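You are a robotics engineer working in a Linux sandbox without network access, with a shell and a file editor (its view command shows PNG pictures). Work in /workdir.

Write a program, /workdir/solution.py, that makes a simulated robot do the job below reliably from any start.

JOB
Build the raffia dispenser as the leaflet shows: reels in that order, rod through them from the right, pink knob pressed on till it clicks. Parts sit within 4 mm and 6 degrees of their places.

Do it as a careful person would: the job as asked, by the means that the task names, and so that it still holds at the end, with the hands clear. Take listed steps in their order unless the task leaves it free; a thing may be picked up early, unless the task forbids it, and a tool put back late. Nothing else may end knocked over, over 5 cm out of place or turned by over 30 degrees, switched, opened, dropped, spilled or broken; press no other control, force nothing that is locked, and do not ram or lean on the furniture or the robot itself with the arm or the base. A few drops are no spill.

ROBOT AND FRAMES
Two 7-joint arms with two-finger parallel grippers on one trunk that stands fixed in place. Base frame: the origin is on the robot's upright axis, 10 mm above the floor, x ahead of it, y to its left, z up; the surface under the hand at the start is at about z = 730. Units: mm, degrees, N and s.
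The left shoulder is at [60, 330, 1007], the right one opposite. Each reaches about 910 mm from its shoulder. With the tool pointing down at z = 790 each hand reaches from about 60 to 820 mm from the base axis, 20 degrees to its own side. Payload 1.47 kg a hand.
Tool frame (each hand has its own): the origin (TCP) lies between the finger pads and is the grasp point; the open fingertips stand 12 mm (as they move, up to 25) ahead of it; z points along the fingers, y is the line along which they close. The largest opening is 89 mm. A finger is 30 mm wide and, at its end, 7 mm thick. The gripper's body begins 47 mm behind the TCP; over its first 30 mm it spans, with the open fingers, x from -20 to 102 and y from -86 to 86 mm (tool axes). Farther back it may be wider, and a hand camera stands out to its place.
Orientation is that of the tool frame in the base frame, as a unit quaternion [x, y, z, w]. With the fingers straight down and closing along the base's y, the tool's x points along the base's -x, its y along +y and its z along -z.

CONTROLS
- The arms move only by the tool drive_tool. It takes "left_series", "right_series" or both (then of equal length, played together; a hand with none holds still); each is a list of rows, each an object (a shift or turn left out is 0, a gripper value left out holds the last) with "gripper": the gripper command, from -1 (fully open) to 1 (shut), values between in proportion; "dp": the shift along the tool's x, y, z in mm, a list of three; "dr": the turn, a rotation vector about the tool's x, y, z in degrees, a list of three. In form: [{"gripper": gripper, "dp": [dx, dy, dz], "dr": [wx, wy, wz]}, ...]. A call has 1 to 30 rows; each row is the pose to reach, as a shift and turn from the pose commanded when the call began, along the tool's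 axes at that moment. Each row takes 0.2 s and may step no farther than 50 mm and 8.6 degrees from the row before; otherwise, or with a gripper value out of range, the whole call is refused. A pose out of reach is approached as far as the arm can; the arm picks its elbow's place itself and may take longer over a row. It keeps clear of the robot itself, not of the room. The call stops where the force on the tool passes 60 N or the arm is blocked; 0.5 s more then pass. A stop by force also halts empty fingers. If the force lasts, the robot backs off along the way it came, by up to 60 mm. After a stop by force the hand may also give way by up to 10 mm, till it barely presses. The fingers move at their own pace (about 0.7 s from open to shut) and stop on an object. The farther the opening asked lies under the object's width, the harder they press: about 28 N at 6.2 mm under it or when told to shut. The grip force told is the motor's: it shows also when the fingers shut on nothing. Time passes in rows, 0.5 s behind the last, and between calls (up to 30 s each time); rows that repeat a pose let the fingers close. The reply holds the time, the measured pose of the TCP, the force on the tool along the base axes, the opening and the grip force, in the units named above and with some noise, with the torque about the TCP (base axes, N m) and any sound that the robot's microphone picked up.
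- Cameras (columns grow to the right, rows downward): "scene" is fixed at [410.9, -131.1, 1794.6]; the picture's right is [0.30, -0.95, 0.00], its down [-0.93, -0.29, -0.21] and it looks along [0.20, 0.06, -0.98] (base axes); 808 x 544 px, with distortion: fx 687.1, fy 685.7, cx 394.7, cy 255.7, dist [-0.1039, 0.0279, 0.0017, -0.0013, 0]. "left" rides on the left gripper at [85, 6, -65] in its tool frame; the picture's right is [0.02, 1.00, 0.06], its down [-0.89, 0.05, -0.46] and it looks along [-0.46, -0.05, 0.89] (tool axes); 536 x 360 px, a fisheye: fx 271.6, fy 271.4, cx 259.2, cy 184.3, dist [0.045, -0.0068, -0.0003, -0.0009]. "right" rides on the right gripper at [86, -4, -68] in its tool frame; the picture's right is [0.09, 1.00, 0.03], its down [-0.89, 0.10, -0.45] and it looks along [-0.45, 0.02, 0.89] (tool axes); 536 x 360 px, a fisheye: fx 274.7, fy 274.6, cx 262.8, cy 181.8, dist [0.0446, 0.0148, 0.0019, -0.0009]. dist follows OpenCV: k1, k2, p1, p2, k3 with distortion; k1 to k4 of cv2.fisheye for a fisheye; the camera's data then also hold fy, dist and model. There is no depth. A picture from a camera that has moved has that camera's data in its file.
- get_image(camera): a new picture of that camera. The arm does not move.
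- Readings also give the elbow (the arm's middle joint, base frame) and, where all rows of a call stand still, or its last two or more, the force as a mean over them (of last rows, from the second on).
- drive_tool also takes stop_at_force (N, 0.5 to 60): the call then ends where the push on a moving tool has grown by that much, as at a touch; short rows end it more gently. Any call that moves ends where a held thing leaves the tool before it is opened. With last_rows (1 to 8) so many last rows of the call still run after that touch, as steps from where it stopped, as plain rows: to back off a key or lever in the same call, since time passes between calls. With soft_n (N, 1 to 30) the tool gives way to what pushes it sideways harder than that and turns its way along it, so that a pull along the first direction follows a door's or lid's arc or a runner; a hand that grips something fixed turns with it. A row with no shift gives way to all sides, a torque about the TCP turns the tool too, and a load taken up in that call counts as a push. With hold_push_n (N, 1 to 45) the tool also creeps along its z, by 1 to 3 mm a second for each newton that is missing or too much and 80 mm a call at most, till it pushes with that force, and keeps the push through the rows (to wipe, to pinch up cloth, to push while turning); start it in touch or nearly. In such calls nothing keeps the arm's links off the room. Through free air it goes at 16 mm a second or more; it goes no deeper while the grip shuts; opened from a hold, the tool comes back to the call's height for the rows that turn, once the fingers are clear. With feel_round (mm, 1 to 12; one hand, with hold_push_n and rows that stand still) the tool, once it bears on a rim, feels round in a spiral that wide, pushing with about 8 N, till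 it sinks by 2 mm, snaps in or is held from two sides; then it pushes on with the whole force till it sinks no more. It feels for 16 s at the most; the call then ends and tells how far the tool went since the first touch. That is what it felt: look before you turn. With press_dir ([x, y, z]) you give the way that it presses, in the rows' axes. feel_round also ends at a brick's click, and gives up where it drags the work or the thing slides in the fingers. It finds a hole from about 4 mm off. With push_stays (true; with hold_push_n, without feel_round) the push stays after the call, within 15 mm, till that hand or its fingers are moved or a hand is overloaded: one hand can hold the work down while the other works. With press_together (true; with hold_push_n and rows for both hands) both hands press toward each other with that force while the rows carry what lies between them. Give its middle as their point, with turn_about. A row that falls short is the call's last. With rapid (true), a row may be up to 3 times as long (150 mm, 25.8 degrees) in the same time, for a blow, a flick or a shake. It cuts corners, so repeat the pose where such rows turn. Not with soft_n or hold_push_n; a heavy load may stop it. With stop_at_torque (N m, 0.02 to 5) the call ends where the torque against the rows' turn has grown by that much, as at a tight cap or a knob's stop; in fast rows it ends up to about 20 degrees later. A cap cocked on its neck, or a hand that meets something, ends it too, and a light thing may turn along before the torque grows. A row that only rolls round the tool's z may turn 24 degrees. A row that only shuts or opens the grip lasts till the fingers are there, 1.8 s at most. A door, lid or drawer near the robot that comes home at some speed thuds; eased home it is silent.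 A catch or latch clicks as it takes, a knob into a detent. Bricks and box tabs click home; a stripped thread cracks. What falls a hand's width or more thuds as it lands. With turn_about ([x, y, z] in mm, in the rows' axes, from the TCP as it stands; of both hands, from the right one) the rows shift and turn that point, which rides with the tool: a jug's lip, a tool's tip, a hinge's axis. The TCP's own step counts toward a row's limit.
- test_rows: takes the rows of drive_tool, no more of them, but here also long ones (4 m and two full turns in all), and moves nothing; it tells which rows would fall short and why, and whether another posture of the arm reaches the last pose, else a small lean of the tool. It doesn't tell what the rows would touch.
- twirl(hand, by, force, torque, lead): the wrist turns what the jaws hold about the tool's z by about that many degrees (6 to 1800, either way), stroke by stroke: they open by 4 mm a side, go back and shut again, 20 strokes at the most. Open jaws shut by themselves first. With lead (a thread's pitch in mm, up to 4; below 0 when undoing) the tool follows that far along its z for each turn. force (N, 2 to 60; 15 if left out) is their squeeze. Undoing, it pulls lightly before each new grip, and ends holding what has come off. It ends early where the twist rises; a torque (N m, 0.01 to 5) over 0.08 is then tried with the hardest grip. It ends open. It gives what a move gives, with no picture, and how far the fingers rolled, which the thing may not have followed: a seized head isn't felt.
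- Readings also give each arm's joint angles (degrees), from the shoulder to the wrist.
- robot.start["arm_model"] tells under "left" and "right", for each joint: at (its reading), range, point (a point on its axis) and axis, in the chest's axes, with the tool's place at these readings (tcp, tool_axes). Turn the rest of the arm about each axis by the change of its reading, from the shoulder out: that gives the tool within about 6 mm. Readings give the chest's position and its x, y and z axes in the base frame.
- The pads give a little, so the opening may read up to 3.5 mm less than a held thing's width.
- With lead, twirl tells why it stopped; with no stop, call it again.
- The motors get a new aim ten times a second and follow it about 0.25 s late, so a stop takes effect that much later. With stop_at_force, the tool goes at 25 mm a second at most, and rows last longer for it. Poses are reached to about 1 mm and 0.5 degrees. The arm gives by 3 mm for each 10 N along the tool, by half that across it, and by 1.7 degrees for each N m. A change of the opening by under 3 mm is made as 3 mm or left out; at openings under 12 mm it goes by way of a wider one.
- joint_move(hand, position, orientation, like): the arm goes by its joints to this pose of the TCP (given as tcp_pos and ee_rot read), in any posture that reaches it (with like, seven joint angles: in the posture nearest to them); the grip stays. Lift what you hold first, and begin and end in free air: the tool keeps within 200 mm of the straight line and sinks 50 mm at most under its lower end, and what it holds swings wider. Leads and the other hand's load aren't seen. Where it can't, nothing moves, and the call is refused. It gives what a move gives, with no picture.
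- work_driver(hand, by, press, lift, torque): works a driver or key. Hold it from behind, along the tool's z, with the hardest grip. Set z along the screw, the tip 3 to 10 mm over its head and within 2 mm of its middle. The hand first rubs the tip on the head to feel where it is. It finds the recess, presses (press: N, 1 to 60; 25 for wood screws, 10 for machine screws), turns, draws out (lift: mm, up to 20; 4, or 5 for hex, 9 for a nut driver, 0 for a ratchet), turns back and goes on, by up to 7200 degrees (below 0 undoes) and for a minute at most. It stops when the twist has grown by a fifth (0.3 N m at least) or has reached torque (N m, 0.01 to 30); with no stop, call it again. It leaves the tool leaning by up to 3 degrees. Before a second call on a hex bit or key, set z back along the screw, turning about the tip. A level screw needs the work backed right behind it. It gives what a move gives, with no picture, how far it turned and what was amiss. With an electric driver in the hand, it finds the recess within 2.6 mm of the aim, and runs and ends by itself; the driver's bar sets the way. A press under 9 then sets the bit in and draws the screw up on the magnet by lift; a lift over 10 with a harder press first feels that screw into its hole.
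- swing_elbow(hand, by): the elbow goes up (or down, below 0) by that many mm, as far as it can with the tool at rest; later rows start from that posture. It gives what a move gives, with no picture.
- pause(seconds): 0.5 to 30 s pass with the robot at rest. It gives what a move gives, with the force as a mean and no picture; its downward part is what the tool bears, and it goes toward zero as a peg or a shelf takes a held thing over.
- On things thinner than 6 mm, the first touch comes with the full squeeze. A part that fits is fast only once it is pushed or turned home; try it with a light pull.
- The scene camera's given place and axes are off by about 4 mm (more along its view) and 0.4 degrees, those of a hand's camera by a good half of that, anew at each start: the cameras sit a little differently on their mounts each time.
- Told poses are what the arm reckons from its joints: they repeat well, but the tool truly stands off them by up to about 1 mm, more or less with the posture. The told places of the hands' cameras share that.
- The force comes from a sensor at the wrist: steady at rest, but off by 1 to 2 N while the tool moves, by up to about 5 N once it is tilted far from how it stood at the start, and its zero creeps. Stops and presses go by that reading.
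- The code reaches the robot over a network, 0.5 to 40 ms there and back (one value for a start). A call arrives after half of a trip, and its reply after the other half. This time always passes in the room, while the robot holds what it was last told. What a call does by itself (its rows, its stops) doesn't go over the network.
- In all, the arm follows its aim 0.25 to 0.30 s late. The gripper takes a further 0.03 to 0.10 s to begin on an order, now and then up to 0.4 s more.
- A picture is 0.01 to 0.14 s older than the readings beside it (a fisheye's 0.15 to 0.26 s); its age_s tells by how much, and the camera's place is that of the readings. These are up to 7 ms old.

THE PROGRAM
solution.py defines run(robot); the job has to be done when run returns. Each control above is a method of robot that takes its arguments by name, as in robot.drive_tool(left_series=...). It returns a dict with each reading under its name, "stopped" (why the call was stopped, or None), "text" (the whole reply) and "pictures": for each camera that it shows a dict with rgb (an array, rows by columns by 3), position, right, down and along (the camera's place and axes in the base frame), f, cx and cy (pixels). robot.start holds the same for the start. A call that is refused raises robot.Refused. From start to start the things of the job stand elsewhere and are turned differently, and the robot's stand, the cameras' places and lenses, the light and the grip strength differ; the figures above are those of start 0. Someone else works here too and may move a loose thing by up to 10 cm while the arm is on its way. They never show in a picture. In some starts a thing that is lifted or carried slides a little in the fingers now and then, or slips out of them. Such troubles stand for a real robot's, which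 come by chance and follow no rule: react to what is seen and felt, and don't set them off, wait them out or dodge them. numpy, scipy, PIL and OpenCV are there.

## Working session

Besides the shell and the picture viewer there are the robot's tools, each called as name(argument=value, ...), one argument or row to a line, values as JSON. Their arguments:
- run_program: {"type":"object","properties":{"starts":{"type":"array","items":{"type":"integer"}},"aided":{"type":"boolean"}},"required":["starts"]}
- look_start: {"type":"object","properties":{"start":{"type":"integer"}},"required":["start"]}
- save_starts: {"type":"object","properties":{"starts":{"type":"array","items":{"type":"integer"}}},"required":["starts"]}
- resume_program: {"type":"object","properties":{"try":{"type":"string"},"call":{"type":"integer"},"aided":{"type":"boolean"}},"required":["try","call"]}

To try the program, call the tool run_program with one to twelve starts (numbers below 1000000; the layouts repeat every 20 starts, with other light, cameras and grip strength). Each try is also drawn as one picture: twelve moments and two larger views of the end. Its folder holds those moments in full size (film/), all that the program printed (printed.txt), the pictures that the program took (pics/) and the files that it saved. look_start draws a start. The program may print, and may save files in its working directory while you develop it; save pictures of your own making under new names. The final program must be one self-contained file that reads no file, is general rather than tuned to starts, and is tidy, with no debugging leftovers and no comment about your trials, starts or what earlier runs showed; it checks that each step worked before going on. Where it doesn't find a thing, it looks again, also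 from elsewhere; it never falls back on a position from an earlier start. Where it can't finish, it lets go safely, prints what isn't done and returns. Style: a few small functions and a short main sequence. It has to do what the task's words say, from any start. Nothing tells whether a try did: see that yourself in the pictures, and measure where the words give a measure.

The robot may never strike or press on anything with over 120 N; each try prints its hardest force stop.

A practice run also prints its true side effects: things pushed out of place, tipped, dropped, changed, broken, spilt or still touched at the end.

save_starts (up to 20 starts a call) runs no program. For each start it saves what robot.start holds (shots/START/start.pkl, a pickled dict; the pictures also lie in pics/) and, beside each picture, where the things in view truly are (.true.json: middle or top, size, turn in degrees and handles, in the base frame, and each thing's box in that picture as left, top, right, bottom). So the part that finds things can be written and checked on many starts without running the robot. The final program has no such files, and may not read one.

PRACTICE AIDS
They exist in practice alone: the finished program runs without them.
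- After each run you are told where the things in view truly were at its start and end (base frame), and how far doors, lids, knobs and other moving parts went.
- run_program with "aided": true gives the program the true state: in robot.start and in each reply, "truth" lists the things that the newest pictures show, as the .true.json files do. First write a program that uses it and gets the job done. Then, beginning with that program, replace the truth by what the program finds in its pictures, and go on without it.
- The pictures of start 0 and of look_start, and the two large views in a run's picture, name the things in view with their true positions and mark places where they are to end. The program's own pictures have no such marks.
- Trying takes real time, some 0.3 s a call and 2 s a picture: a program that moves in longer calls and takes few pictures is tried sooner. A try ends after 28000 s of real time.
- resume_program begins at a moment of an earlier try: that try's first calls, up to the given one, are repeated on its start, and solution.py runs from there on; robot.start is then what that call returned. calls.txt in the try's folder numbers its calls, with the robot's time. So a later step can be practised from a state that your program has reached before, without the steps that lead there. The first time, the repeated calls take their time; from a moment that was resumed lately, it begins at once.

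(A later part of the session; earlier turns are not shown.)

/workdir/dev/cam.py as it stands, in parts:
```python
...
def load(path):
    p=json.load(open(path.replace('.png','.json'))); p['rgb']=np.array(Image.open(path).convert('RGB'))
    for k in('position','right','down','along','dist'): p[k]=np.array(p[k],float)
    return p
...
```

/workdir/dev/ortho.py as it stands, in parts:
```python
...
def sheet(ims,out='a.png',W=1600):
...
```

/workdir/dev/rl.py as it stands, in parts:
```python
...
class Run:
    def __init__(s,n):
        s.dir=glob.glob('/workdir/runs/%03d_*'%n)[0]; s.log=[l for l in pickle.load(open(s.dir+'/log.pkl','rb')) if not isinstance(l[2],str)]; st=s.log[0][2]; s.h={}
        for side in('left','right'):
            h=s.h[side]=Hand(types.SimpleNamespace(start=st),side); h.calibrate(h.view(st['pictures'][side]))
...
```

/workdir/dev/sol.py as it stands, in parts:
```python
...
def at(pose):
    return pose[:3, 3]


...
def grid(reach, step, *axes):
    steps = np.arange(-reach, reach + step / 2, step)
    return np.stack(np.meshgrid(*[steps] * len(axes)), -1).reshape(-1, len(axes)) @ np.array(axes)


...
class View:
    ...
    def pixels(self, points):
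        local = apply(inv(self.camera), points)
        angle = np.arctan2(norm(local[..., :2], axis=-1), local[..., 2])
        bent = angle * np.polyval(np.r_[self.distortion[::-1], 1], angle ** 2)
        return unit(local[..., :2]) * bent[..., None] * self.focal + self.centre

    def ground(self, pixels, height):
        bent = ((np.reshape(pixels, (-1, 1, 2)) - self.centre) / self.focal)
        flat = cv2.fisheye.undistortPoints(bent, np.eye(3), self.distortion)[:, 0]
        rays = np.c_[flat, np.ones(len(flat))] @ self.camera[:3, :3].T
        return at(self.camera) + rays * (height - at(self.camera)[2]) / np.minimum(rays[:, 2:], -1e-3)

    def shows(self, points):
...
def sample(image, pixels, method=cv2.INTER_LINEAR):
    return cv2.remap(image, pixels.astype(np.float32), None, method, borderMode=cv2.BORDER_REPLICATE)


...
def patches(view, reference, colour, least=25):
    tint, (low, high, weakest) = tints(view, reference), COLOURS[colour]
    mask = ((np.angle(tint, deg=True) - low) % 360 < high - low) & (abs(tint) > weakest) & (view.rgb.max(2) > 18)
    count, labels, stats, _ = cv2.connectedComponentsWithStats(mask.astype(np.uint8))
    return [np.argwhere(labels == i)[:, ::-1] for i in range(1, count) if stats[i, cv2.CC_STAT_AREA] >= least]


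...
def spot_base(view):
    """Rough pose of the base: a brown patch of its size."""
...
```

run_program(
  starts=[0,1,10,14,3,4],
  aided=true,
)

```text
start 0: the program ran to its end; ended at 352 s after 256 calls; force stops 0; side effects: none; picture: runs/010_start0/film.png
truly, at the start (base frame, mm): dispenser upright middle [727.0, 13.0, 778.0], turned 176.0 degrees; dispenser upright middle [732.0, 84.0, 778.0], turned 176.0 degrees; red raffia reel middle [570.0, 72.0, 767.0], turned -175.0 degrees; yellow raffia reel middle [562.0, -42.0, 767.0], turned -175.0 degrees; green raffia reel middle [578.0, 185.0, 767.0], turned -174.0 degrees; blue raffia reel middle [566.0, 15.0, 767.0], turned -175.0 degrees; purple raffia reel middle [574.0, 129.0, 767.0], turned -174.0 degrees; dispenser rod middle [535.0, -413.0, 758.0], turned -87.0 degrees; end knob middle [558.0, -96.0, 753.0], turned -94.0 degrees; raffia dispenser project board middle [633.0, -170.0, 743.0], turned -94.0 degrees; dispenser base middle [671.0, -173.0, 756.0], turned -94.0 degrees
truly, at the end (base frame, mm): dispenser upright middle [667.0, -255.0, 778.0], turned 177.0 degrees; dispenser upright middle [676.0, -93.0, 778.0], turned 177.0 degrees; red raffia reel middle [675.0, -117.0, 782.0], turned -5.0 degrees; yellow raffia reel middle [673.0, -145.0, 782.0], turned -4.0 degrees; green raffia reel middle [671.0, -174.0, 782.0], turned 177.0 degrees; blue raffia reel middle [670.0, -203.0, 782.0], turned 177.0 degrees; purple raffia reel middle [668.0, -231.0, 782.0], turned 177.0 degrees; dispenser rod middle [671.0, -178.0, 782.0], turned 177.0 degrees; end knob middle [677.0, -75.0, 782.0], turned 177.0 degrees; dispenser base middle [671.0, -174.0, 756.0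], turned -93.0 degrees; raffia dispenser project board middle [634.0, -170.0, 743.0], turned -94.0 degrees; raffia dispenser leaflet middle [929.0, -189.0, 863.0], turned -92.0 degrees; yellow t-shirt middle [814.0, 374.0, 765.0], its own corners (two of the hem, then the upper outer ends) [[753.0, 354.0, 732.0], [807.0, 397.0, 732.0], [919.0, 356.0, 732.0], [836.0, 333.0, 731.0]], the middle of its top edge [828.0, 351.0, 807.0], 17% lying open
13844589210556 -10.734228822922232 -1.1483521281197415
  #236 drive t330.1 l [680.0,-65.7,803.1] F[0.6,12.1,0.1] o20.9 g27.7 j[-122,-73,124,51,51,67,103] r [666.1,-298.1,799.3] F[-2.0,-12.1,1.7] o0.0 g22.1 j[-47,77,83,87,-77,84,-136] 
press -12.2154156296446 12.1110627820241 -10.941126236315023 -1.317980667362312
  #237 drive t330.9 l [680.0,-65.7,803.1] F[0.6,12.1,0.4] o20.9 g27.6 j[-122,-73,124,51,51,67,103] r [666.1,-298.1,799.3] F[-1.8,-12.1,1.5] o0.0 g22.6 j[-47,77,83,87,-77,84,-136] 
press -12.200508079984528 12.1110627820241 -10.941126236315023 -1.317980667362312
  #238 drive t331.6 l [680.4,-65.9,803.2] F[0.7,13.3,0.5] o20.9 g27.7 j[-123,-73,124,50,51,68,104] r [666.1,-298.2,799.3] F[-2.1,-12.4,1.7] o0.0 g22.0 j[-47,77,83,87,-77,84,-136] 
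press -12.5220348623187 13.31517838823039 -11.040848055596342 -1.4876092066048825
  #239 drive t332.4 l [680.4,-65.9,803.1] F[0.7,13.2,0.4] o20.9 g28.1 j[-123,-73,124,50,51,68,104] r [666.1,-298.3,799.3] F[-2.1,-12.7,1.7] o0.0 g22.4 j[-47,77,83,87,-77,84,-136] 
press -12.821200320162761 13.215456568949033 -11.14056987487772 -1.4876092066048825
  #240 drive t333.1 l [680.3,-67.6,803.3] F[0.0,13.3,0.8] o20.9 g28.0 j[-123,-73,124,50,51,68,104] r [666.1,-298.1,799.3] F[-2.0,-12.3,1.6] o0.0 g22.1 j[-47,77,83,87,-77,84,-136] heard: snap
press -12.41485926820731 13.26300196442014 -10.941126236315023 -3.1903339092179337
  #241 drive t333.9 l [679.6,-68.3,803.2] F[1.5,10.6,-0.4] o20.9 g28.1 j[-123,-73,124,50,51,68,104] r [665.6,-298.8,799.8] F[-1.2,-9.8,0.4] o0.0 g22.5 j[-47,77,83,88,-77,84,-136] 
  #242 drive t334.8 l [677.7,-76.3,805.5] F[1.1,2.3,0.8] o44.4 g0.0 j[-122,-73,124,50,52,68,104] 
  #243 drive t336.3 l [678.1,-60.9,803.8] F[0.1,-0.1,0.0] o44.9 g0.0 j[-121,-71,124,55,52,66,101] 
  #244 drive t337.2 r [664.0,-307.3,799.7] F[0.1,-0.2,0.7] o0.0 g22.1 j[-48,77,83,88,-76,84,-137] 
  #245 drive t338.2 l [677.5,-61.5,876.4] F[0.3,-0.3,-0.7] o44.9 g0.0 j[-122,-67,121,51,50,74,102] 
  #246 drive t339.1 r [663.5,-308.3,877.2] F[-0.6,-0.6,0.5] o0.0 g22.3 j[-48,72,89,85,-71,90,-139] 
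  #247 drive t341.5 l [607.4,212.6,962.4] F[0.1,-0.6,-0.5] o44.9 g0.1 j[-118,-31,117,94,29,73,8] 
  #248 drive t343.6 r [682.7,-174.4,876.7] F[-0.5,-0.6,0.4] o88.9 g0.0 j[-28,72,86,72,-72,91,-131] 
  #250 pic right
  #251 drive t346.4 r [689.6,-78.2,857.4] F[-0.3,-0.1,0.6] o88.9 g0.0 j[-11,75,82,58,-73,91,-129] 
  #253 pic right
  #254 drive t350.6 r [675.8,-266.5,859.1] F[-0.1,0.0,0.5] o88.9 g0.2 j[-41,73,86,82,-73,89,-136] 
  #256 pic right

start 1: the program ran to its end; ended at 78 s after 57 calls; force stops 0; side effects: rr post1 is still touched; picture: runs/010_start1/film.png
truly, at the start (base frame, mm): dispenser upright middle [697.0, -1.0, 788.0], turned -180.0 degrees; dispenser upright middle [696.0, 74.0, 788.0], turned -180.0 degrees; red raffia reel middle [528.0, 49.0, 776.0], turned -178.0 degrees; yellow raffia reel middle [529.0, -63.0, 777.0], turned -93.0 degrees; green raffia reel middle [528.0, 167.0, 777.0], turned 97.0 degrees; blue raffia reel middle [528.0, -11.0, 776.0], turned -177.0 degrees; purple raffia reel middle [528.0, 108.0, 776.0], turned -179.0 degrees; dispenser rod middle [529.0, -459.0, 767.0], turned -66.0 degrees; end knob middle [529.0, -127.0, 762.0], turned -93.0 degrees; raffia dispenser project board middle [613.0, -199.0, 751.0], turned -90.0 degrees; dispenser base middle [652.0, -198.0, 765.0], turned -90.0 degrees
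truly, at the end (base frame, mm): dispenser upright middle [653.0, -283.0, 788.0], turned -180.0 degrees; dispenser upright middle [653.0, -113.0, 788.0], turned -180.0 degrees; red raffia reel middle [528.0, 49.0, 776.0], turned -160.0 degrees; yellow raffia reel middle [529.0, -63.0, 776.0], turned -84.0 degrees; green raffia reel middle [528.0, 167.0, 776.0], turned 91.0 degrees; blue raffia reel middle [528.0, -11.0, 776.0], turned -153.0 degrees; purple raffia reel middle [528.0, 108.0, 776.0], turned -164.0 degrees; dispenser rod middle [529.0, -459.0, 767.0], turned -58.0 degrees; end knob middle [529.0, -127.0, 762.0], turned -131.0 degrees; dispenser base middle [653.0, -198.0, 765.0], turned -90.0 degrees; raffia dispenser project board middle [613.0, -199.0, 751.0], turned -90.0 degrees; raffia dispenser leaflet middle [929.0, -260.0, 871.0], turned -95.0 degrees
818181818181819
  #33 drive t47.0 r [651.0,-283.6,846.5] F[0.0,-0.3,0.0] o10.0 g27.9 j[-54,76,90,100,-82,82,-134] 
  #34 drive t49.1 r [650.6,-283.3,827.2] F[-2.9,0.0,6.2] o10.0 g27.5 j[-54,77,88,100,-83,80,-134] 
left to go 0.5304998633333061
  #35 drive t50.5 r [650.5,-283.3,827.2] F[-0.4,-0.1,0.0] o30.0 g0.0 j[-54,77,88,100,-83,80,-134] 
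  #36 drive t51.4 r [650.7,-284.2,890.3] F[0.2,-0.4,-0.1] o30.0 g0.1 j[-54,73,94,98,-78,85,-136] 
  #37 drive t52.2 r [650.8,-284.1,890.0] F[0.2,0.2,0.1] o30.0 g0.1 j[-54,73,94,98,-78,85,-136] 
  #38 drive t54.5 r [662.8,-100.8,949.8] F[-0.3,-0.4,0.3] o88.8 g0.1 j[-17,68,89,64,-70,99,-131] 
  #40 pic right
  spot upright [-141.53 -164.21   32.  ] 0.0 [62. 18.]
  spot upright [ 23.79 184.31  31.88] 0.29 [55. 28.]
  spot upright [ 45.02 275.75  31.97] 0.92 [86. 54.]
  #41 drive t58.3 r [692.1,28.2,886.8] F[0.1,0.0,-0.1] o33.5 g0.0 j[-5,72,81,68,-88,79,-118] 
  #43 pic right
close upright [ 45.43 276.11  31.59] [0.   0.   0.03] 0.93
  #44 drive t61.5 r [691.8,74.9,871.5] F[0.1,0.0,0.0] o33.5 g0.1 j[5,75,78,57,-88,79,-118] 
  #45 drive t62.7 r [691.6,74.5,835.6] F[0.7,-0.4,-0.1] o33.5 g0.0 j[4,78,78,59,-91,77,-116] 
  #46 drive t63.8 r [691.1,75.3,826.0] F[-0.1,-0.4,0.0] o33.5 g0.1 j[4,78,77,59,-91,76,-116] 
  #47 drive t65.0 r [691.3,74.9,826.2] F[0.0,-0.8,0.0] o10.0 g28.0 j[4,78,77,59,-91,76,-116] 
  #49 pic right
held upright [ 4.49  0.07 -4.14] [-0.13  6.34  0.  ] 0.9
held upright [ 0.19  0.17 -0.18] [-0.23  0.64 -0.03] 0.8
  #50 drive t68.0 r [691.0,75.2,844.6] F[-0.4,0.0,-0.2] o10.0 g28.0 j[4,77,77,58,-90,77,-117] 
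  #51 drive t69.3 r [691.2,74.8,914.1] F[-0.1,-0.1,-0.4] o10.0 g28.2 j[7,71,78,53,-85,82,-121] 
  #52 drive t71.6 r [646.3,-113.4,913.6] F[0.1,-0.1,-0.2] o10.0 g27.9 j[-37,65,90,100,-84,76,-116] 
  #53 drive t72.5 r [646.7,-112.7,865.7] F[-0.7,0.1,-0.1] o10.0 g27.7 j[-37,69,86,102,-88,73,-114] 
  #55 pic right
held upright [-0.21  0.18 -3.17] [-0.2   9.14 -0.02] 0.86
held upright [ 0.55  0.16 -0.2 ] [-0.18  0.57 -0.04] 0.61
follow [0.77 0.4  0.  ] [0.   0.   0.02] 0.81
follow [0.81 0.49 0.  ] [0.   0.   0.01] 0.8
  #56 drive t75.3 r [647.8,-113.3,845.9] F[-0.2,0.1,-0.1] o10.0 g28.2 j[-36,70,84,102,-90,72,-113] 
  #57 drive t77.7 r [648.0,-113.2,830.1] F[-0.4,-0.4,0.6] o10.0 g28.0 j[-37,72,83,102,-92,70,-112] stopped in row 8 (right hand): the force on the tool changed by as much as was asked; the commanded pose now lies on the row's line, as far along as the tool got
left to go 4.187931997919889
FAIL stuck

start 10: the program ran to its end; ended at 333 s after 259 calls; force stops 0; side effects: none; picture: runs/010_start10/film.png
truly, at the start (base frame, mm): dispenser upright middle [468.0, 7.0, 795.0], turned -179.0 degrees; dispenser upright middle [466.0, 77.0, 795.0], turned -179.0 degrees; red raffia reel middle [308.0, 50.0, 784.0], turned -165.0 degrees; yellow raffia reel middle [311.0, -63.0, 784.0], turned -165.0 degrees; green raffia reel middle [305.0, 162.0, 784.0], turned -165.0 degrees; blue raffia reel middle [309.0, -6.0, 784.0], turned -165.0 degrees; purple raffia reel middle [307.0, 106.0, 784.0], turned -165.0 degrees; dispenser rod middle [320.0, -430.0, 775.0], turned -41.0 degrees; end knob middle [312.0, -117.0, 770.0], turned -89.0 degrees; dispenser base middle [430.0, -181.0, 774.0], turned -89.0 degrees; raffia dispenser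 project board middle [393.0, -182.0, 760.0], turned -89.0 degrees; raffia dispenser leaflet middle [679.0, -68.0, 881.0], turned -90.0 degrees; yellow t-shirt middle [521.0, 377.0, 783.0], its own corners (two of the hem, then the upper outer ends) [[461.0, 351.0, 749.0], [511.0, 400.0, 749.0], [627.0, 369.0, 749.0], [546.0, 339.0, 749.0]], the middle of its top edge [537.0, 356.0, 825.0], 17% lying open
truly, at the end (base frame, mm): dispenser upright middle [434.0, -263.0, 795.0], turned -179.0 degrees; dispenser upright middle [431.0, -102.0, 795.0], turned -179.0 degrees; red raffia reel middle [432.0, -126.0, 799.0], turned -179.0 degrees; yellow raffia reel middle [432.0, -154.0, 799.0], turned 1.0 degrees; green raffia reel middle [432.0, -183.0, 799.0], turned 1.0 degrees; blue raffia reel middle [433.0, -211.0, 799.0], turned 1.0 degrees; purple raffia reel middle [433.0, -239.0, 799.0], turned 2.0 degrees; dispenser rod middle [433.0, -187.0, 799.0], turned 1.0 degrees; end knob middle [431.0, -85.0, 799.0], turned 1.0 degrees; dispenser base middle [432.0, -182.0, 774.0], turned -89.0 degrees; raffia dispenser project board middle [393.0, -182.0, 760.0], turned -89.0 degrees; raffia dispenser leaflet middle [679.0, -68.0, 881.0], turned -90.0 degrees; yellow t-shirt middle [521.0, 377.0, 783.0], its own corners (two of the hem, then the upper outer ends) [[461.0, 351.0, 749.0], [511.0, 400.0, 749.0], [627.0, 369.0, 749.0], [546.0, 339.0, 749.0]], the middle of its top edge [537.0, 356.0, 825.0], 17% lying open
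4438208924 -8.679654915233742 0.20416307321205301
  #239 drive t312.8 l [431.2,-73.1,819.9] F[-3.8,18.9,5.6] o20.4 g27.5 j[-86,-40,125,106,39,57,114] r [433.9,-303.8,817.0] F[0.6,-16.0,1.2] o0.0 g22.8 j[58,-4,-54,148,-6,35,-172] 
press -16.009781484323177 18.98560354964973 -8.7796262203503 0.0018250186994000967
  #240 drive t313.5 l [431.4,-73.5,819.8] F[-3.9,19.7,4.3] o20.4 g27.9 j[-86,-41,125,105,39,57,114] r [433.8,-304.3,816.7] F[0.6,-16.5,1.1] o0.0 g22.0 j[58,-4,-54,148,-6,35,-172] 
press -16.509638009905853 19.78776943486161 -9.277087301653381 -0.4028510903259355
  #241 drive t314.2 l [431.5,-74.0,819.8] F[-4.8,20.6,6.1] o20.4 g27.7 j[-86,-41,125,105,39,57,114] r [433.7,-304.4,816.8] F[0.5,-16.7,1.1] o0.0 g22.3 j[58,-4,-54,147,-6,35,-172] 
press -16.707185175859326 20.70907017942678 -9.374663162490286 -0.9051030601882063
  #242 drive t315.0 l [431.5,-74.5,820.0] F[-5.0,21.1,6.4] o20.4 g27.1 j[-86,-41,125,105,39,57,114] r [433.7,-304.5,816.5] F[0.6,-18.7,1.3] o0.0 g23.0 j[58,-4,-54,148,-6,35,-172] 
press -18.709006722469624 21.213717593568646 -9.474634467606844 -1.4049595857708814
  #243 drive t315.7 l [431.5,-75.5,820.2] F[-5.6,21.9,6.9] o20.4 g27.8 j[-86,-41,125,105,39,57,114] r [433.6,-304.4,816.5] F[0.5,-18.4,1.1] o0.0 g22.3 j[58,-4,-54,148,-6,35,-172] heard: snap
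press -18.406697362840422 22.027860700178493 -9.372267718210692 -2.404672636936232
  #244 drive t316.5 l [431.5,-76.0,820.1] F[-2.1,14.4,3.7] o20.4 g27.7 j[-86,-41,125,105,39,57,114] r [434.2,-305.2,816.9] F[0.2,-11.5,1.3] o0.0 g22.8 j[57,-4,-54,147,-6,35,-173] 
  #245 drive t317.4 l [429.6,-83.8,820.2] F[-0.1,0.5,-0.3] o45.2 g0.1 j[-86,-40,126,105,40,56,114] 
  #246 drive t318.3 l [428.8,-68.6,820.7] F[0.0,0.1,0.0] o45.2 g0.0 j[-84,-39,124,108,40,55,112] 
  #247 drive t319.1 r [434.2,-315.5,817.5] F[0.0,-0.3,0.3] o0.0 g22.6 j[56,-4,-55,148,-6,35,-175] 
  #248 drive t320.0 l [428.2,-68.8,891.6] F[-0.1,0.1,-0.4] o45.2 g0.0 j[-80,-33,118,105,33,62,116] 
  #249 drive t320.9 r [434.4,-315.5,891.7] F[0.3,-0.3,0.9] o0.0 g23.0 j[51,-18,-48,143,-18,51,-165] 
  #250 drive t323.4 l [330.1,191.4,976.2] F[0.0,0.1,-0.2] o45.2 g0.0 j[-89,56,132,143,-38,84,86] 
  #251 drive t325.5 r [441.7,-180.4,891.6] F[0.2,-0.3,0.3] o88.7 g0.1 j[61,-7,-39,136,-6,50,-155] 
  #253 pic right
  #254 drive t328.1 r [439.0,-86.4,872.7] F[0.2,-0.2,0.0] o88.7 g0.1 j[66,5,-33,129,3,48,-151] 
  #256 pic right
  #257 drive t331.2 r [443.0,-273.8,872.2] F[0.1,-0.2,0.2] o88.7 g0.0 j[56,-11,-48,142,-11,46,-164] 
  #259 pic right

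start 14: the program ran to its end; ended at 75 s after 56 calls; force stops 0; side effects: rr post1 is still touched; picture: runs/010_start14/film.png
truly, at the start (base frame, mm): dispenser upright middle [488.0, 67.0, 791.0], turned 177.0 degrees; dispenser upright middle [491.0, 138.0, 791.0], turned 177.0 degrees; red raffia reel middle [327.0, 122.0, 780.0], turned -178.0 degrees; yellow raffia reel middle [322.0, 7.0, 780.0], turned 24.0 degrees; green raffia reel middle [332.0, 237.0, 780.0], turned -178.0 degrees; blue raffia reel middle [325.0, 64.0, 780.0], turned 89.0 degrees; purple raffia reel middle [330.0, 179.0, 780.0], turned -178.0 degrees; dispenser rod middle [305.0, -369.0, 770.0], turned -23.0 degrees; end knob middle [319.0, -49.0, 766.0], turned -94.0 degrees; dispenser base middle [436.0, -123.0, 769.0], turned -93.0 degrees; raffia dispenser project board middle [398.0, -121.0, 755.0], turned -93.0 degrees; yellow t-shirt middle [564.0, 428.0, 778.0], its own corners (two of the hem, then the upper outer ends) [[503.0, 406.0, 744.0], [555.0, 451.0, 744.0], [669.0, 413.0, 744.0], [586.0, 388.0, 744.0]], the middle of its top edge [578.0, 406.0, 819.0], 17% lying open; raffia dispenser leaflet middle [704.0, -202.0, 875.0], turned -89.0 degrees
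truly, at the end (base frame, mm): dispenser upright middle [433.0, -206.0, 791.0], turned 178.0 degrees; dispenser upright middle [439.0, -39.0, 802.0], turned 177.0 degrees; red raffia reel middle [327.0, 122.0, 780.0], turned -142.0 degrees; yellow raffia reel middle [322.0, 7.0, 780.0], turned 89.0 degrees; green raffia reel middle [332.0, 237.0, 780.0], turned -142.0 degrees; blue raffia reel middle [325.0, 64.0, 780.0], turned 88.0 degrees; purple raffia reel middle [330.0, 179.0, 780.0], turned -142.0 degrees; dispenser rod middle [305.0, -369.0, 770.0], turned -18.0 degrees; end knob middle [319.0, -49.0, 766.0], turned -94.0 degrees; dispenser base middle [436.0, -123.0, 769.0], turned -93.0 degrees; raffia dispenser project board middle [398.0, -121.0, 755.0], turned -93.0 degrees; raffia dispenser leaflet middle [704.0, -202.0, 875.0], turned -89.0 degrees; yellow t-shirt middle [564.0, 428.0, 778.0], its own corners (two of the hem, then the upper outer ends) [[503.0, 406.0, 744.0], [555.0, 451.0, 744.0], [669.0, 413.0, 744.0], [586.0, 388.0, 744.0]], the middle of its top edge [578.0, 406.0, 819.0], 17% lying open
] 0.7272727272727273
follow [ 3.78 -0.5   0.  ] [ 0.  0. -0.] 0.8
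  #33 drive t46.4 r [432.3,-205.0,849.8] F[0.6,-0.1,0.3] o9.6 g27.9 j[-114,6,132,143,-7,41,-153] 
  #34 drive t48.5 r [432.0,-204.9,828.9] F[-1.8,-0.7,6.3] o9.6 g28.1 j[-112,2,131,144,-2,37,-157] 
left to go -0.14990016313345025
  #35 drive t49.9 r [432.0,-205.1,828.9] F[0.5,0.3,0.6] o29.5 g0.0 j[-112,2,130,144,-2,37,-157] 
  #36 drive t50.9 r [431.1,-205.4,890.9] F[0.1,0.5,0.5] o29.5 g0.1 j[-115,13,134,140,-12,50,-149] 
  #37 drive t52.5 r [450.5,-27.2,948.2] F[0.4,-0.1,0.1] o88.8 g0.0 j[-104,-7,140,113,5,61,-143] 
  #39 pic right
  spot upright [-118.93 -152.24   32.  ] 0.0 [54. 19.]
  spot upright [ 44.65 274.87  31.89] 0.94 [90. 51.]
  spot upright [ 24.64 181.63  31.95] 0.47 [27. 53.]
  #40 drive t55.5 r [489.0,93.7,890.3] F[0.7,0.1,0.9] o34.1 g0.0 j[-110,-34,147,89,20,64,-145] 
  #42 pic right
close upright [ 45.15 275.5   31.37] [0.   0.   0.02] 0.91
  #43 drive t57.9 r [491.0,139.2,873.1] F[0.7,0.1,0.2] o34.1 g0.0 j[-111,-42,148,78,23,66,-142] 
  #44 drive t59.1 r [491.1,139.5,839.1] F[0.4,0.0,0.1] o34.1 g0.0 j[-112,-44,151,81,22,61,-142] 
  #45 drive t60.2 r [490.9,138.2,828.7] F[0.4,0.0,0.3] o34.1 g0.1 j[-112,-44,151,81,23,60,-143] 
  #46 drive t61.4 r [490.9,138.2,828.8] F[0.3,0.0,0.6] o9.6 g28.0 j[-112,-44,151,81,23,60,-143] 
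  #48 pic right
held upright [-2.    0.33 -1.49] [-0.11 14.17 -0.05] 0.61
held upright [ 0.41  0.51 -1.39] [ 0.05  0.31 -0.15] 0.88
  #49 drive t64.4 r [490.3,138.5,846.9] F[0.3,-0.4,0.0] o9.6 g28.0 j[-111,-43,150,81,22,62,-142] 
  #50 drive t65.8 r [490.3,138.8,916.4] F[0.4,0.2,-0.3] o9.6 g27.5 j[-111,-40,147,75,21,72,-141] 
  #51 drive t68.7 r [439.9,-41.4,916.6] F[0.6,0.0,0.1] o9.6 g27.6 j[-100,-6,136,120,5,55,-144] 
  #52 drive t70.4 r [438.9,-39.9,869.0] F[0.3,0.1,0.3] o9.6 g27.8 j[-104,-11,141,124,9,48,-147] 
  #54 pic right
held upright [ 3.18  0.31 -2.28] [ 0.02  8.53 -0.08] 1.0
held upright [ 0.6   0.35 -1.95] [-0.02  0.04 -0.07] 0.91
follow [-0.12  0.56  0.  ] [0.   0.   0.03] 0.8061224489795918
follow [-0.17  0.73  0.  ] [0.   0.   0.02] 0.7959183673469388
  #55 drive t73.1 r [439.0,-39.5,848.8] F[0.5,0.2,-0.1] o9.6 g28.1 j[-105,-14,141,124,12,46,-149] 
  #56 drive t75.0 r [439.2,-39.4,840.0] F[0.3,0.1,0.1] o9.6 g28.0 j[-105,-15,141,125,14,44,-150] stopped in row 7 (right hand): the force on the tool changed by as much as was asked; the commanded pose now lies on the row's line, as far along as the tool got
left to go 10.94924419534707
FAIL stuck

start 3: the program crashed; ended at 15 s after 7 calls; force stops 0; side effects: none; picture: runs/010_start3/film.png
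truly, at the start (base frame, mm): dispenser upright middle [526.0, 31.0, 785.0], turned -174.0 degrees; dispenser upright middle [518.0, 104.0, 785.0], turned -174.0 degrees; red raffia reel middle [356.0, 62.0, 774.0], turned -132.0 degrees; yellow raffia reel middle [369.0, -54.0, 774.0], turned 110.0 degrees; green raffia reel middle [344.0, 178.0, 774.0], turned -132.0 degrees; blue raffia reel middle [362.0, 4.0, 774.0], turned -132.0 degrees; purple raffia reel middle [350.0, 120.0, 774.0], turned -132.0 degrees; dispenser rod middle [410.0, -434.0, 764.0], turned -33.0 degrees; end knob middle [375.0, -110.0, 759.0], turned -85.0 degrees; dispenser base middle [503.0, -167.0, 763.0], turned -84.0 degrees; raffia dispenser project board middle [464.0, -171.0, 749.0], turned -84.0 degrees; raffia dispenser leaflet middle [755.0, -50.0, 869.0], turned -92.0 degrees; yellow t-shirt middle [545.0, 397.0, 771.0], its own corners (two of the hem, then the upper outer ends) [[488.0, 366.0, 737.0], [533.0, 419.0, 737.0], [651.0, 398.0, 737.0], [573.0, 361.0, 737.0]], the middle of its top edge [563.0, 377.0, 813.0], 17% lying open
truly, at the end (base frame, mm): dispenser upright middle [526.0, 31.0, 785.0], turned -174.0 degrees; dispenser upright middle [518.0, 104.0, 785.0], turned -174.0 degrees; red raffia reel middle [356.0, 62.0, 774.0], turned -132.0 degrees; yellow raffia reel middle [369.0, -54.0, 774.0], turned 110.0 degrees; green raffia reel middle [344.0, 178.0, 774.0], turned -132.0 degrees; blue raffia reel middle [362.0, 4.0, 774.0], turned -132.0 degrees; purple raffia reel middle [350.0, 120.0, 774.0], turned -132.0 degrees; dispenser rod middle [410.0, -434.0, 764.0], turned -33.0 degrees; end knob middle [375.0, -110.0, 759.0], turned -85.0 degrees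; dispenser base middle [503.0, -167.0, 763.0], turned -84.0 degrees; raffia dispenser project board middle [464.0, -171.0, 749.0], turned -84.0 degrees; raffia dispenser leaflet middle [755.0, -50.0, 869.0], turned -92.0 degrees; yellow t-shirt middle [545.0, 397.0, 771.0], its own corners (two of the hem, then the upper outer ends) [[488.0, 366.0, 737.0], [533.0, 419.0, 737.0], [651.0, 398.0, 737.0], [573.0, 361.0, 737.0]], the middle of its top edge [563.0, 377.0, 813.0], 17% lying open
  #1 joint t6.4 l [320.1,433.6,1060.0] F[0.0,0.3,-0.6] o88.8 g0.1 j[-140,56,143,133,-30,96,-136] 
  #2 joint t10.6 r [500.4,-167.0,991.7] F[0.1,-0.1,0.0] o88.8 g0.1 j[-125,13,149,129,-14,49,-154] 
  #4 pic right
  #5 drive t13.5 r [511.0,-165.6,871.7] F[-0.7,0.0,0.5] o88.8 g0.0 j[-122,-11,140,123,10,49,-173] 
  #7 pic right
Traceback (most recent call last):
  File "solution.py", line 8, in run
    R,L,site=sol.run(robot)
             ~~~~~~~^^^^^^^
  File "/workdir/dev/sol.py", line 689, in run
    right, left, site, order = survey(robot)
                               ~~~~~~^^^^^^^
  File "/workdir/dev/sol.py", line 683, in survey
    site = Site(right, views, [spot_base(view) for view in views])
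  File "/workdir/dev/sol.py", line 444, in __init__
    rays = [(at(pose) - at(view.camera)) / scale for view, (pose, scale, _) in zip(views, sightings)]
                                                           ^^^^^^^^^^^^^^^^
TypeError: cannot unpack non-iterable NoneType object

start 4: the program ran to its end; ended at 288 s after 207 calls; force stops 0; side effects: rr knob is still touched; picture: runs/010_start4/film.png
truly, at the start (base frame, mm): dispenser upright middle [525.0, 116.0, 790.0], turned -176.0 degrees; dispenser upright middle [520.0, 186.0, 790.0], turned -176.0 degrees; red raffia reel middle [363.0, 152.0, 779.0], turned -126.0 degrees; yellow raffia reel middle [371.0, 41.0, 779.0], turned -127.0 degrees; green raffia reel middle [356.0, 264.0, 779.0], turned -125.0 degrees; blue raffia reel middle [367.0, 96.0, 779.0], turned -127.0 degrees; purple raffia reel middle [360.0, 208.0, 779.0], turned -126.0 degrees; dispenser rod middle [396.0, -325.0, 770.0], turned -80.0 degrees; end knob middle [375.0, -13.0, 765.0], turned -86.0 degrees; dispenser base middle [495.0, -72.0, 769.0], turned -86.0 degrees; raffia dispenser project board middle [458.0, -75.0, 755.0], turned -86.0 degrees; yellow t-shirt middle [562.0, 490.0, 778.0], its own corners (two of the hem, then the upper outer ends) [[503.0, 461.0, 744.0], [551.0, 511.0, 744.0], [668.0, 486.0, 744.0], [588.0, 452.0, 744.0]], the middle of its top edge [579.0, 469.0, 820.0], 17% lying open; raffia dispenser leaflet middle [787.0, -136.0, 876.0], turned -74.0 degrees
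truly, at the end (base frame, mm): dispenser upright middle [501.0, -152.0, 790.0], turned -176.0 degrees; dispenser upright middle [491.0, 8.0, 790.0], turned -176.0 degrees; red raffia reel middle [492.0, -15.0, 794.0], turned 4.0 degrees; yellow raffia reel middle [494.0, -44.0, 794.0], turned 4.0 degrees; green raffia reel middle [496.0, -72.0, 794.0], turned 164.0 degrees; blue raffia reel middle [498.0, -101.0, 794.0], turned 164.0 degrees; purple raffia reel middle [500.0, -128.0, 794.0], turned 164.0 degrees; dispenser rod middle [496.0, -76.0, 794.0], turned -176.0 degrees; end knob middle [390.0, 8.0, 868.0], turned -138.0 degrees; raffia dispenser project board middle [458.0, -75.0, 755.0], turned -86.0 degrees; dispenser base middle [496.0, -72.0, 769.0], turned -86.0 degrees; raffia dispenser leaflet middle [787.0, -136.0, 876.0], turned -74.0 degrees
ht
held rod [ 0.19 -1.33  1.06] [ 1.23 -0.    0.14] 0.88
held rod [ 0.19 -1.25  1.07] [ 1.17 -0.    0.14] 0.86
  #185 drive t251.5 r [514.9,-362.8,811.7] F[0.2,-0.3,-0.1] o20.4 g27.8 j[30,14,-34,131,12,38,-107] 
  #186 drive t253.8 r [512.2,-328.8,812.0] F[0.1,-0.1,-0.2] o20.4 g28.2 j[33,13,-33,132,11,38,-102] 
left to go -2.949412227835457
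  #187 drive t258.4 r [506.8,-249.9,812.3] F[0.2,-0.1,-0.1] o20.4 g27.6 j[39,13,-29,131,10,38,-90] 
left to go -2.7816266296951677
  #188 drive t262.9 r [502.6,-173.4,812.4] F[0.2,-0.1,0.0] o20.4 g27.8 j[46,15,-27,128,11,39,-82] 
left to go -2.940210686930678
  #189 drive t264.1 r [502.6,-173.5,812.4] F[0.2,-0.1,0.1] o44.8 g0.1 j[46,15,-27,128,11,39,-82] 
  #190 drive t265.0 r [502.3,-173.3,887.1] F[0.6,0.0,-0.2] o44.8 g0.1 j[47,6,-28,124,4,50,-77] 
KEEP rod 190
  #191 drive t267.9 r [455.9,-317.2,905.2] F[0.1,0.0,-0.2] o0.0 g23.1 j[43,-12,-40,138,-10,52,-174] 
  #192 drive t272.3 l [375.8,24.0,941.8] F[-0.2,0.0,0.1] o88.8 g0.1 j[8,34,55,90,151,-71,162] 
  #194 pic left
  spot knob [-126.65   70.16   -0.76] 0.54 [19. 25.]
  #195 drive t275.0 l [374.7,11.1,854.9] F[-0.4,-0.2,0.1] o45.6 g0.0 j[12,41,52,95,144,-62,168] 
  #197 pic left
close knob [-126.87   70.46   -0.52] [ 0.    0.   -0.35] 0.69
  #198 drive t277.4 l [375.8,-22.5,830.7] F[0.2,0.2,0.3] o45.6 g0.0 j[19,47,49,88,142,-63,170] 
  #199 drive t278.6 l [375.8,-23.4,795.3] F[-0.3,0.1,-0.2] o45.6 g0.0 j[21,49,46,90,140,-59,172] 
  #200 drive t280.5 l [375.5,-23.4,785.4] F[-0.2,-0.1,0.2] o45.6 g0.2 j[20,50,46,90,139,-57,172] 
  #201 drive t281.6 l [375.5,-23.6,785.0] F[-0.4,0.4,0.3] o20.4 g28.1 j[21,50,46,90,139,-57,172] 
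  #203 pic left
held knob [-0.43  1.6   0.18] [-0.88 -0.   -0.08] 0.7
held knob [-0.47  1.85 -0.06] [-0.75  0.   -0.07] 0.72
  #204 drive t284.5 l [375.4,-23.6,803.6] F[0.1,0.0,0.1] o20.4 g27.6 j[20,49,47,90,141,-59,171] 
  #205 drive t285.7 l [375.5,-23.0,885.9] F[0.0,0.0,-0.1] o20.4 g28.3 j[18,43,51,85,146,-69,167] 
  #206 drive t287.2 l [397.2,-0.5,888.1] F[-0.1,0.0,-0.2] o20.4 g28.1 j[39,34,8,83,175,-63,175] left hand out of reach, approached as far as the arm can: row 5 (row 5: joint 5, 7 at its end (1 is at the shoulder); short by 2.0 mm and 4.0 degrees)
  #207 drive t287.9 l [397.2,-0.5,888.1] F[-0.2,0.1,0.1] o20.4 g27.9 j[39,34,8,83,175,-63,175] left hand out of reach, approached as far as the arm can: row 1 (row 1: joint 5, 7 at its end (1 is at the shoulder); short by 7.0 mm and 8.0 degrees)
FAIL the left hand did not get where it should
```

```bash
cd /workdir; for s in 0 1 10 14 3 4; do echo == $s; head -2 runs/010_start$s/printed.txt | cut -c1-200;  grep -E "^site|^follow|^left to|^head|^knob|^\[" runs/010_start$s/printed.txt | cut -c1-100 | awk '/^follow/{n++; if(n%2==0) next} {print}' | head -9; done; python3 -c "
import pickle
for s in range(20):
    st=pickle.load(open(f'shots/{s}/start.pkl','rb')); print(s,st['left_joint angles'],st['right_joint angles'])
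print(st['arm_model']['left'])
"
```

```text
== 0
  #1 joint t7.6 l [320.2,433.0,1060.0] F[0.2,0.0,-0.4] o88.9 g0.2 j[-140,56,143,133,-30,96,-136] 
  #2 joint t11.1 r [658.5,-167.4,992.2] F[0.2,-0.2,0.2] o88.9 g0.1 j[-39,64,97,89,-76,89,-123] 
site [ 670.75 -172.93  753.08] [ 0.    0.   -4.14] 0.9474535713027878 0.9244505494505495
[(np.float64(0.09362228752420709), ('red', 'yellow', 'green', 'blue', 'purple')), (np.float64(0.1164
follow [ 0.43 -0.11  0.  ] [ 0.    0.   -0.05] 0.7321428571428571
left to go 0.5552053902610277
follow [0.48 0.33 0.  ] [ 0.    0.   -0.02] 0.7101449275362319
left to go 0.23226589870081848
follow [ 0.31 -0.01  0.  ] [ 0.    0.   -0.04] 0.8741258741258742
left to go 0.07439332571484031
follow [0.36 0.01 0.  ] [ 0.    0.   -0.03] 0.8503937007874016
== 1
  #1 joint t6.4 l [320.1,416.3,1059.7] F[0.0,-0.1,0.0] o88.8 g0.1 j[-134,58,143,133,-31,98,-130] 
  #2 joint t10.3 r [645.8,-184.3,991.8] F[-0.2,0.3,0.2] o88.8 g0.1 j[-44,66,101,94,-77,90,-126] 
site [ 652.5  -198.04  761.94] [0.   0.   0.16] 0.987682841214847 0.9340659340659341
[(np.float64(0.0758712494237828), ('red', 'yellow', 'green', 'blue', 'purple')), (np.float64(0.10278
follow [-0.23 -0.56  0.  ] [ 0.  0. -0.] 0.7818181818181819
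left to go 0.5304998633333061
follow [0.77 0.4  0.  ] [0.   0.   0.02] 0.81
left to go 4.187931997919889
== 10
  #1 joint t6.3 l [319.8,415.8,1060.0] F[0.2,-0.1,0.0] o88.7 g0.2 j[-146,52,148,135,-25,93,-138] 
  #2 joint t10.7 r [432.2,-184.4,991.6] F[-0.7,-0.2,0.6] o88.7 g0.0 j[-125,28,153,140,-24,54,-140] 
site [ 430.19 -180.99  770.54] [0.   0.   1.36] 0.9332798803064168 0.8447024673439768
[(np.float64(0.16986606221104927), ('red', 'yellow', 'green', 'blue', 'purple')), (np.float64(0.2263
follow [ 0.08 -0.65  0.  ] [0.   0.   0.03] 0.8545454545454545
left to go 0.6309580031109308
follow [0.23 0.73 0.  ] [0.   0.   0.06] 0.8181818181818182
left to go -0.16557005371815234
follow [ 0.32 -0.53  0.  ] [ 0.    0.   -0.02] 0.9069767441860465
left to go 0.36696731517162134
follow [ 0.26 -0.    0.  ] [ 0.    0.   -0.01] 0.8650793650793651
== 14
  #1 joint t6.2 l [319.8,476.0,1060.3] F[0.0,-0.3,0.2] o88.8 g0.0 j[-147,53,141,131,-30,94,-145] 
  #2 joint t10.3 r [436.9,-123.8,991.9] F[-0.1,-0.4,0.5] o88.8 g0.0 j[-133,18,166,134,-17,52,-135] 
site [ 435.67 -122.67  765.64] [ 0.    0.   -2.59] 0.958686306161412 0.9002932551319648
[(np.float64(0.1464348318487377), ('red', 'yellow', 'green', 'blue', 'purple')), (np.float64(0.16584
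follow [-0.05 -0.33  0.  ] [0.   0.   0.02] 0.7272727272727273
left to go -0.14990016313345025
follow [-0.12  0.56  0.  ] [0.   0.   0.03] 0.8061224489795918
left to go 10.94924419534707
== 3
  #1 joint t6.4 l [320.1,433.6,1060.0] F[0.0,0.3,-0.6] o88.8 g0.1 j[-140,56,143,133,-30,96,-136] 
  #2 joint t10.6 r [500.4,-167.0,991.7] F[0.1,-0.1,0.0] o88.8 g0.1 j[-125,13,149,129,-14,49,-154] 
== 4
  #1 joint t6.8 l [319.9,527.3,1059.8] F[-0.2,0.1,-0.3] o88.8 g0.1 j[-113,33,107,105,148,-86,30] 
  #2 joint t8.1 r [496.5,-72.2,991.8] F[0.0,0.3,0.0] o88.8 g0.1 j[39,-3,-6,120,-10,50,-145] 
site [495.39 -72.14 765.65] [0.   0.   3.78] 0.9323670293548212 0.8203342618384402
[(np.float64(0.18079871491512658), ('red', 'yellow', 'green', 'blue', 'purple')), (np.float64(0.2286
follow [ 0.11 -0.42  0.  ] [0. 0. 0.] 0.8545454545454545
left to go 0.1597359492485784
follow [-0.02  0.41  0.  ] [0.   0.   0.01] 0.8383838383838383
left to go 0.1977297568969569
follow [0.46 0.01 0.  ] [ 0.    0.   -0.03] 0.8712121212121212
left to go 0.27719440062594675
follow [0.38 0.25 0.  ] [ 0.    0.   -0.05] 0.8802816901408451
0 [71.9, -26.4, -41.7, 121.2, -17.5, 79.6, -143.3] [65.4, -26.1, -37.7, 124.6, -16.0, 77.1, -145.7]
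1 [71.3, -28.7, -41.0, 121.5, -18.6, 81.4, -143.2] [90.5, -34.1, -54.6, 112.1, -27.3, 89.3, -138.5]
2 [70.5, -31.5, -39.7, 119.6, -19.7, 85.9, -143.3] [92.0, -35.9, -60.7, 119.9, -31.2, 81.1, -137.9]
3 [72.4, -25.0, -42.2, 121.7, -16.9, 78.0, -143.4] [47.9, -8.8, -19.4, 121.1, -3.2, 67.3, -150.1]
4 [-83.5, -23.4, 56.3, 110.5, 19.5, 83.4, 148.1] [18.3, 1.6, 9.5, 109.0, -0.3, 69.4, -152.2]
5 [94.2, -41.1, -55.6, 123.3, -33.0, 84.1, -129.7] [76.9, -15.1, -44.3, 112.9, -10.8, 78.2, -144.1]
6 [72.8, -28.4, -49.2, 122.8, -21.6, 77.5, -147.7] [-62.5, 27.9, 81.5, 102.7, -28.6, 74.9, -154.1]
7 [44.0, -7.6, -14.5, 114.4, -2.0, 72.9, -149.8] [63.5, -35.5, -36.7, 126.9, -20.4, 83.4, -145.3]
8 [51.9, -15.9, -24.4, 116.1, -6.6, 78.5, -150.4] [65.8, -22.8, -37.5, 122.7, -14.1, 76.2, -146.0]
9 [43.8, -21.1, -8.5, 118.6, -3.0, 82.3, -143.9] [95.8, -26.7, -62.4, 109.3, -23.5, 84.3, -141.4]
10 [44.1, -22.7, -9.5, 120.5, -3.7, 81.9, -144.1] [53.3, -19.2, -15.4, 115.4, -5.0, 83.2, -140.6]
11 [21.3, 0.7, 5.1, 109.6, 0.0, 69.7, -153.7] [82.7, -39.6, -64.3, 107.0, -35.1, 92.2, -156.9]
12 [72.7, -24.1, -41.8, 119.0, -16.1, 79.9, -143.6] [65.3, -26.3, -38.2, 126.4, -16.4, 75.4, -145.6]
13 [13.1, -2.2, -0.3, 113.8, 0.0, 68.4, -167.1] [65.0, -13.3, -35.0, 117.4, -7.9, 73.7, -147.1]
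14 [40.9, -24.6, -18.7, 119.5, -7.6, 83.9, -155.5] [41.8, -13.3, -3.5, 111.1, -0.8, 82.2, -141.5]
15 [37.2, -12.0, 1.4, 114.9, 0.3, 77.1, -141.5] [77.2, -53.6, -57.3, 128.9, -42.9, 88.1, -143.7]
16 [49.0, -12.6, -22.5, 125.5, -5.1, 66.2, -151.0] [-53.6, 29.5, 74.3, 94.9, -29.0, 78.0, -154.8]
17 [69.6, -34.6, -39.2, 121.5, -21.1, 86.8, -143.1] [66.4, -17.8, -37.6, 122.2, -11.2, 72.3, -146.4]
18 [41.0, -7.8, -11.7, 112.3, -1.6, 75.4, -150.2] [66.4, -20.4, -39.0, 126.8, -13.5, 69.8, -146.1]
19 [50.8, -15.0, -24.4, 124.0, -6.5, 69.8, -150.5] [65.7, -22.1, -36.5, 119.1, -13.2, 79.3, -146.3]
{'at': [50.81, -15.04, -24.45, 123.95, -6.49, 69.77, -150.53], 'range': [[-175.0, 175.0], [-116.0, 118.0], [-175.0, 175.0], [-3.0, 181.0], [-175.0, 175.0], [-95.0, 178.0], [-175.0, 175.0]], 'point': [[60.0, 330.0, 0.0], [60.0, 330.0, 0.0], [12.0, 388.9, 283.0], [58.0, 366.9, 295.4], [365.7, 203.8, 250.1], [365.7, 203.8, 250.1], [432.1, 166.4, 153.2]], 'axis': [[0.0, 0.0, -1.0], [0.7751, 0.6318, 0.0], [0.1639, -0.2011, -0.9658], [0.4531, 0.885, -0.1074], [-0.8184, 0.4607, 0.3434], [0.4902, 0.8716, -0.0011], [-0.0016, 0.0022, 1.0]], 'slides': [False, False, False, False, False, False, False], 'tcp': [432.3, 166.0, 3.5], 'tool_axes': [[-1.0, -0.0022, -0.0016], [-0.0022, 1.0, -0.0022], [0.0016, -0.0022, -1.0]]}
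```

```bash
cd /workdir && for s in 0 10; do echo == $s; grep -E "^press|^head|^knob|held knob" runs/010_start$s/printed.txt | awk '/^press/{printf "%.1f %.1f %.1f %.1f d=%.1f\n",$2,$3,$4,$5,$5-$4; next}{print}' | paste - - ; done
```

```text
== 0
held knob [-0.14  2.44  0.27] [ 2.93 -0.    0.07] 0.73	held knob [-0.17  2.22  0.47] [ 2.19 -0.    0.02] 0.74
held knob [-0.11  3.35 -0.51] [ 3.89 -0.    0.12] 0.75	held knob [-0.08  0.03  0.29] [-0.84  0.    0.07] 0.47
head 2.137671017637481	knob 5.591005599111943
-2.2 0.9 -5.2 5.4 d=10.7	-2.9 2.1 -5.3 5.1 d=10.4
-3.5 2.8 -5.9 4.7 d=10.7	-3.8 3.2 -6.1 4.4 d=10.6
-4.2 3.7 -6.6 3.4 d=10.1	-4.8 4.0 -7.0 3.3 d=10.3
-5.7 4.8 -6.8 3.3 d=10.1	-6.3 5.8 -7.5 2.6 d=10.1
-6.1 5.4 -7.5 2.7 d=10.2	-7.5 6.8 -8.1 2.0 d=10.1
-7.4 6.5 -8.2 2.0 d=10.2	-8.5 7.7 -8.9 1.3 d=10.2
-8.5 8.0 -9.1 1.0 d=10.1	-9.3 8.4 -9.5 0.5 d=10.0
-9.6 8.6 -9.7 0.2 d=9.9	-9.8 8.9 -10.0 -0.1 d=9.8
-10.1 8.9 -10.4 -0.3 d=10.0	-10.4 9.6 -10.7 -0.6 d=10.0
-11.0 10.9 -11.0 -1.2 d=9.7	-12.1 11.1 -10.7 -1.1 d=9.6
-12.2 12.1 -10.9 -1.3 d=9.6	-12.2 12.1 -10.9 -1.3 d=9.6
-12.5 13.3 -11.0 -1.5 d=9.6	-12.8 13.2 -11.1 -1.5 d=9.7
-12.4 13.3 -10.9 -3.2 d=7.8	
== 10
held knob [-0.43  4.78 -2.81] [ 2.93 -0.    0.02] 0.8	held knob [-0.36  3.49 -1.74] [2.18 0.   0.02] 0.68
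held knob [-0.5   0.37  1.71] [11.69  0.01 -0.  ] 0.59	held knob [-0.63  0.07  0.5 ] [3.69 0.   0.02] 0.29
head 2.0919327519584394	knob 6.54207319789894
-2.3 2.2 -4.7 6.8 d=11.5	-3.5 3.3 -5.3 6.2 d=11.5
-3.9 3.8 -5.5 6.4 d=11.8	-3.9 3.9 -5.5 6.4 d=11.8
-5.4 5.5 -6.4 5.2 d=11.6	-5.5 5.4 -6.4 5.2 d=11.6
-7.0 7.1 -6.6 4.8 d=11.4	-8.3 8.5 -6.8 4.5 d=11.3
-8.6 8.9 -6.9 4.3 d=11.2	-9.5 9.7 -7.2 4.2 d=11.4
-9.8 10.1 -7.4 4.0 d=11.4	-11.0 12.3 -7.9 3.3 d=11.2
-12.1 12.9 -8.0 3.3 d=11.3	-12.4 14.8 -8.2 3.0 d=11.2
-14.0 15.0 -8.2 2.9 d=11.1	-14.2 16.2 -8.2 2.6 d=10.8
-14.6 17.5 -8.3 2.3 d=10.6	-14.7 17.3 -8.3 2.2 d=10.5
-15.3 18.3 -8.4 1.6 d=10.0	-15.4 18.4 -8.6 1.3 d=9.9
-15.8 19.0 -8.7 0.2 d=8.9	-16.0 19.0 -8.8 0.0 d=8.8
-16.5 19.8 -9.3 -0.4 d=8.9	-16.7 20.7 -9.4 -0.9 d=8.5
-18.7 21.2 -9.5 -1.4 d=8.1	-18.4 22.0 -9.4 -2.4 d=7.0
```

```bash
cd /workdir/dev && sed -i "s|def __init__(s,n):|def __init__(s,n,k='*'):|; s|'/workdir/runs/%03d_\*'%n|'/workdir/runs/%03d_start%s'%(n,k)|" rl.py && cat > t2.py <<'E'
from rl import *
r=Run(10,3); ims=[]
for i in 4,7:
    view=r.view(i); print(spot_base(view))
    table = grid(150, 10, X, 2 * Y) + (at(view.tool)[0] + 50, at(view.tool)[1], 750)
    colours = sample(view.rgb, view.pixels(table[view.shows(table)])[None])[0]
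    blueness = (colours[:, 2] + 5) / (colours[:, 0] + 5)
    board = np.median(colours[blueness >= np.percentile(blueness, 75)], 0)
    im=view.rgb.astype(np.uint8); ims.append(im.copy())
    for p in patches(view,board,'brown',800):
        print(cv2.minAreaRect(view.ground(p, 762)[:, :2].astype(np.float32))); im[p[:,1],p[:,0],1]=255
    ims.append(im)
sheet(ims)
E
python3 t2.py
```

```text
(array([[   0.99,   -0.11,    0.  ,  501.14],
       [   0.11,    0.99,    0.  , -167.92],
       [   0.  ,    0.  ,    1.  ,  762.  ],
       [   0.  ,    0.  ,    0.  ,    1.  ]]), np.float64(0.9592016352054749), array([157.49, 181.16, 203.62], dtype=float32))
((410.3589172363281, -433.9688720703125), (22.817747116088867, 214.397705078125), 6.092692852020264)
((348.9892883300781, 93.57762145996094), (55.91214370727539, 117.46688842773438), 11.73823070526123)
((496.82086181640625, -168.28396606445312), (97.84468841552734, 216.95510864257812), 8.605386734008789)
((526.3873291015625, 94.1718978881836), (93.6462173461914, 177.78204345703125), 6.789828300476074)
((630.5232543945312, 434.8168029785156), (458.7731628417969, 124.80045318603516), 54.05022430419922)
((2206.80078125, 1840.3082275390625), (4777.724609375, 2348.446533203125), 78.08964538574219)
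((1083.9940185546875, 1068.4970703125), (1306.5291748046875, 198.97731018066406), 58.73488998413086)
None
((367.6402893066406, -57.263736724853516), (53.42131423950195, 49.140987396240234), 6.945064067840576)
((359.7816162109375, 4.588176727294922), (59.953975677490234, 71.78398132324219), 80.81261444091797)
((402.45318603515625, -379.75640869140625), (23.327899932861328, 104.79869079589844), 0.1504071056842804)
((495.8101501464844, -167.93267822265625), (97.30518341064453, 211.71336364746094), 7.328343868255615)
((546.0481567382812, 128.70513916015625), (285.4899597167969, 99.68136596679688), 70.90158081054688)
((744.7435302734375, -133.35301208496094), (243.75396728515625, 347.01190185546875), 3.839061975479126)
((847.5197143554688, 276.5152587890625), (653.8837280273438, 77.01872253417969), 45.117897033691406)
```

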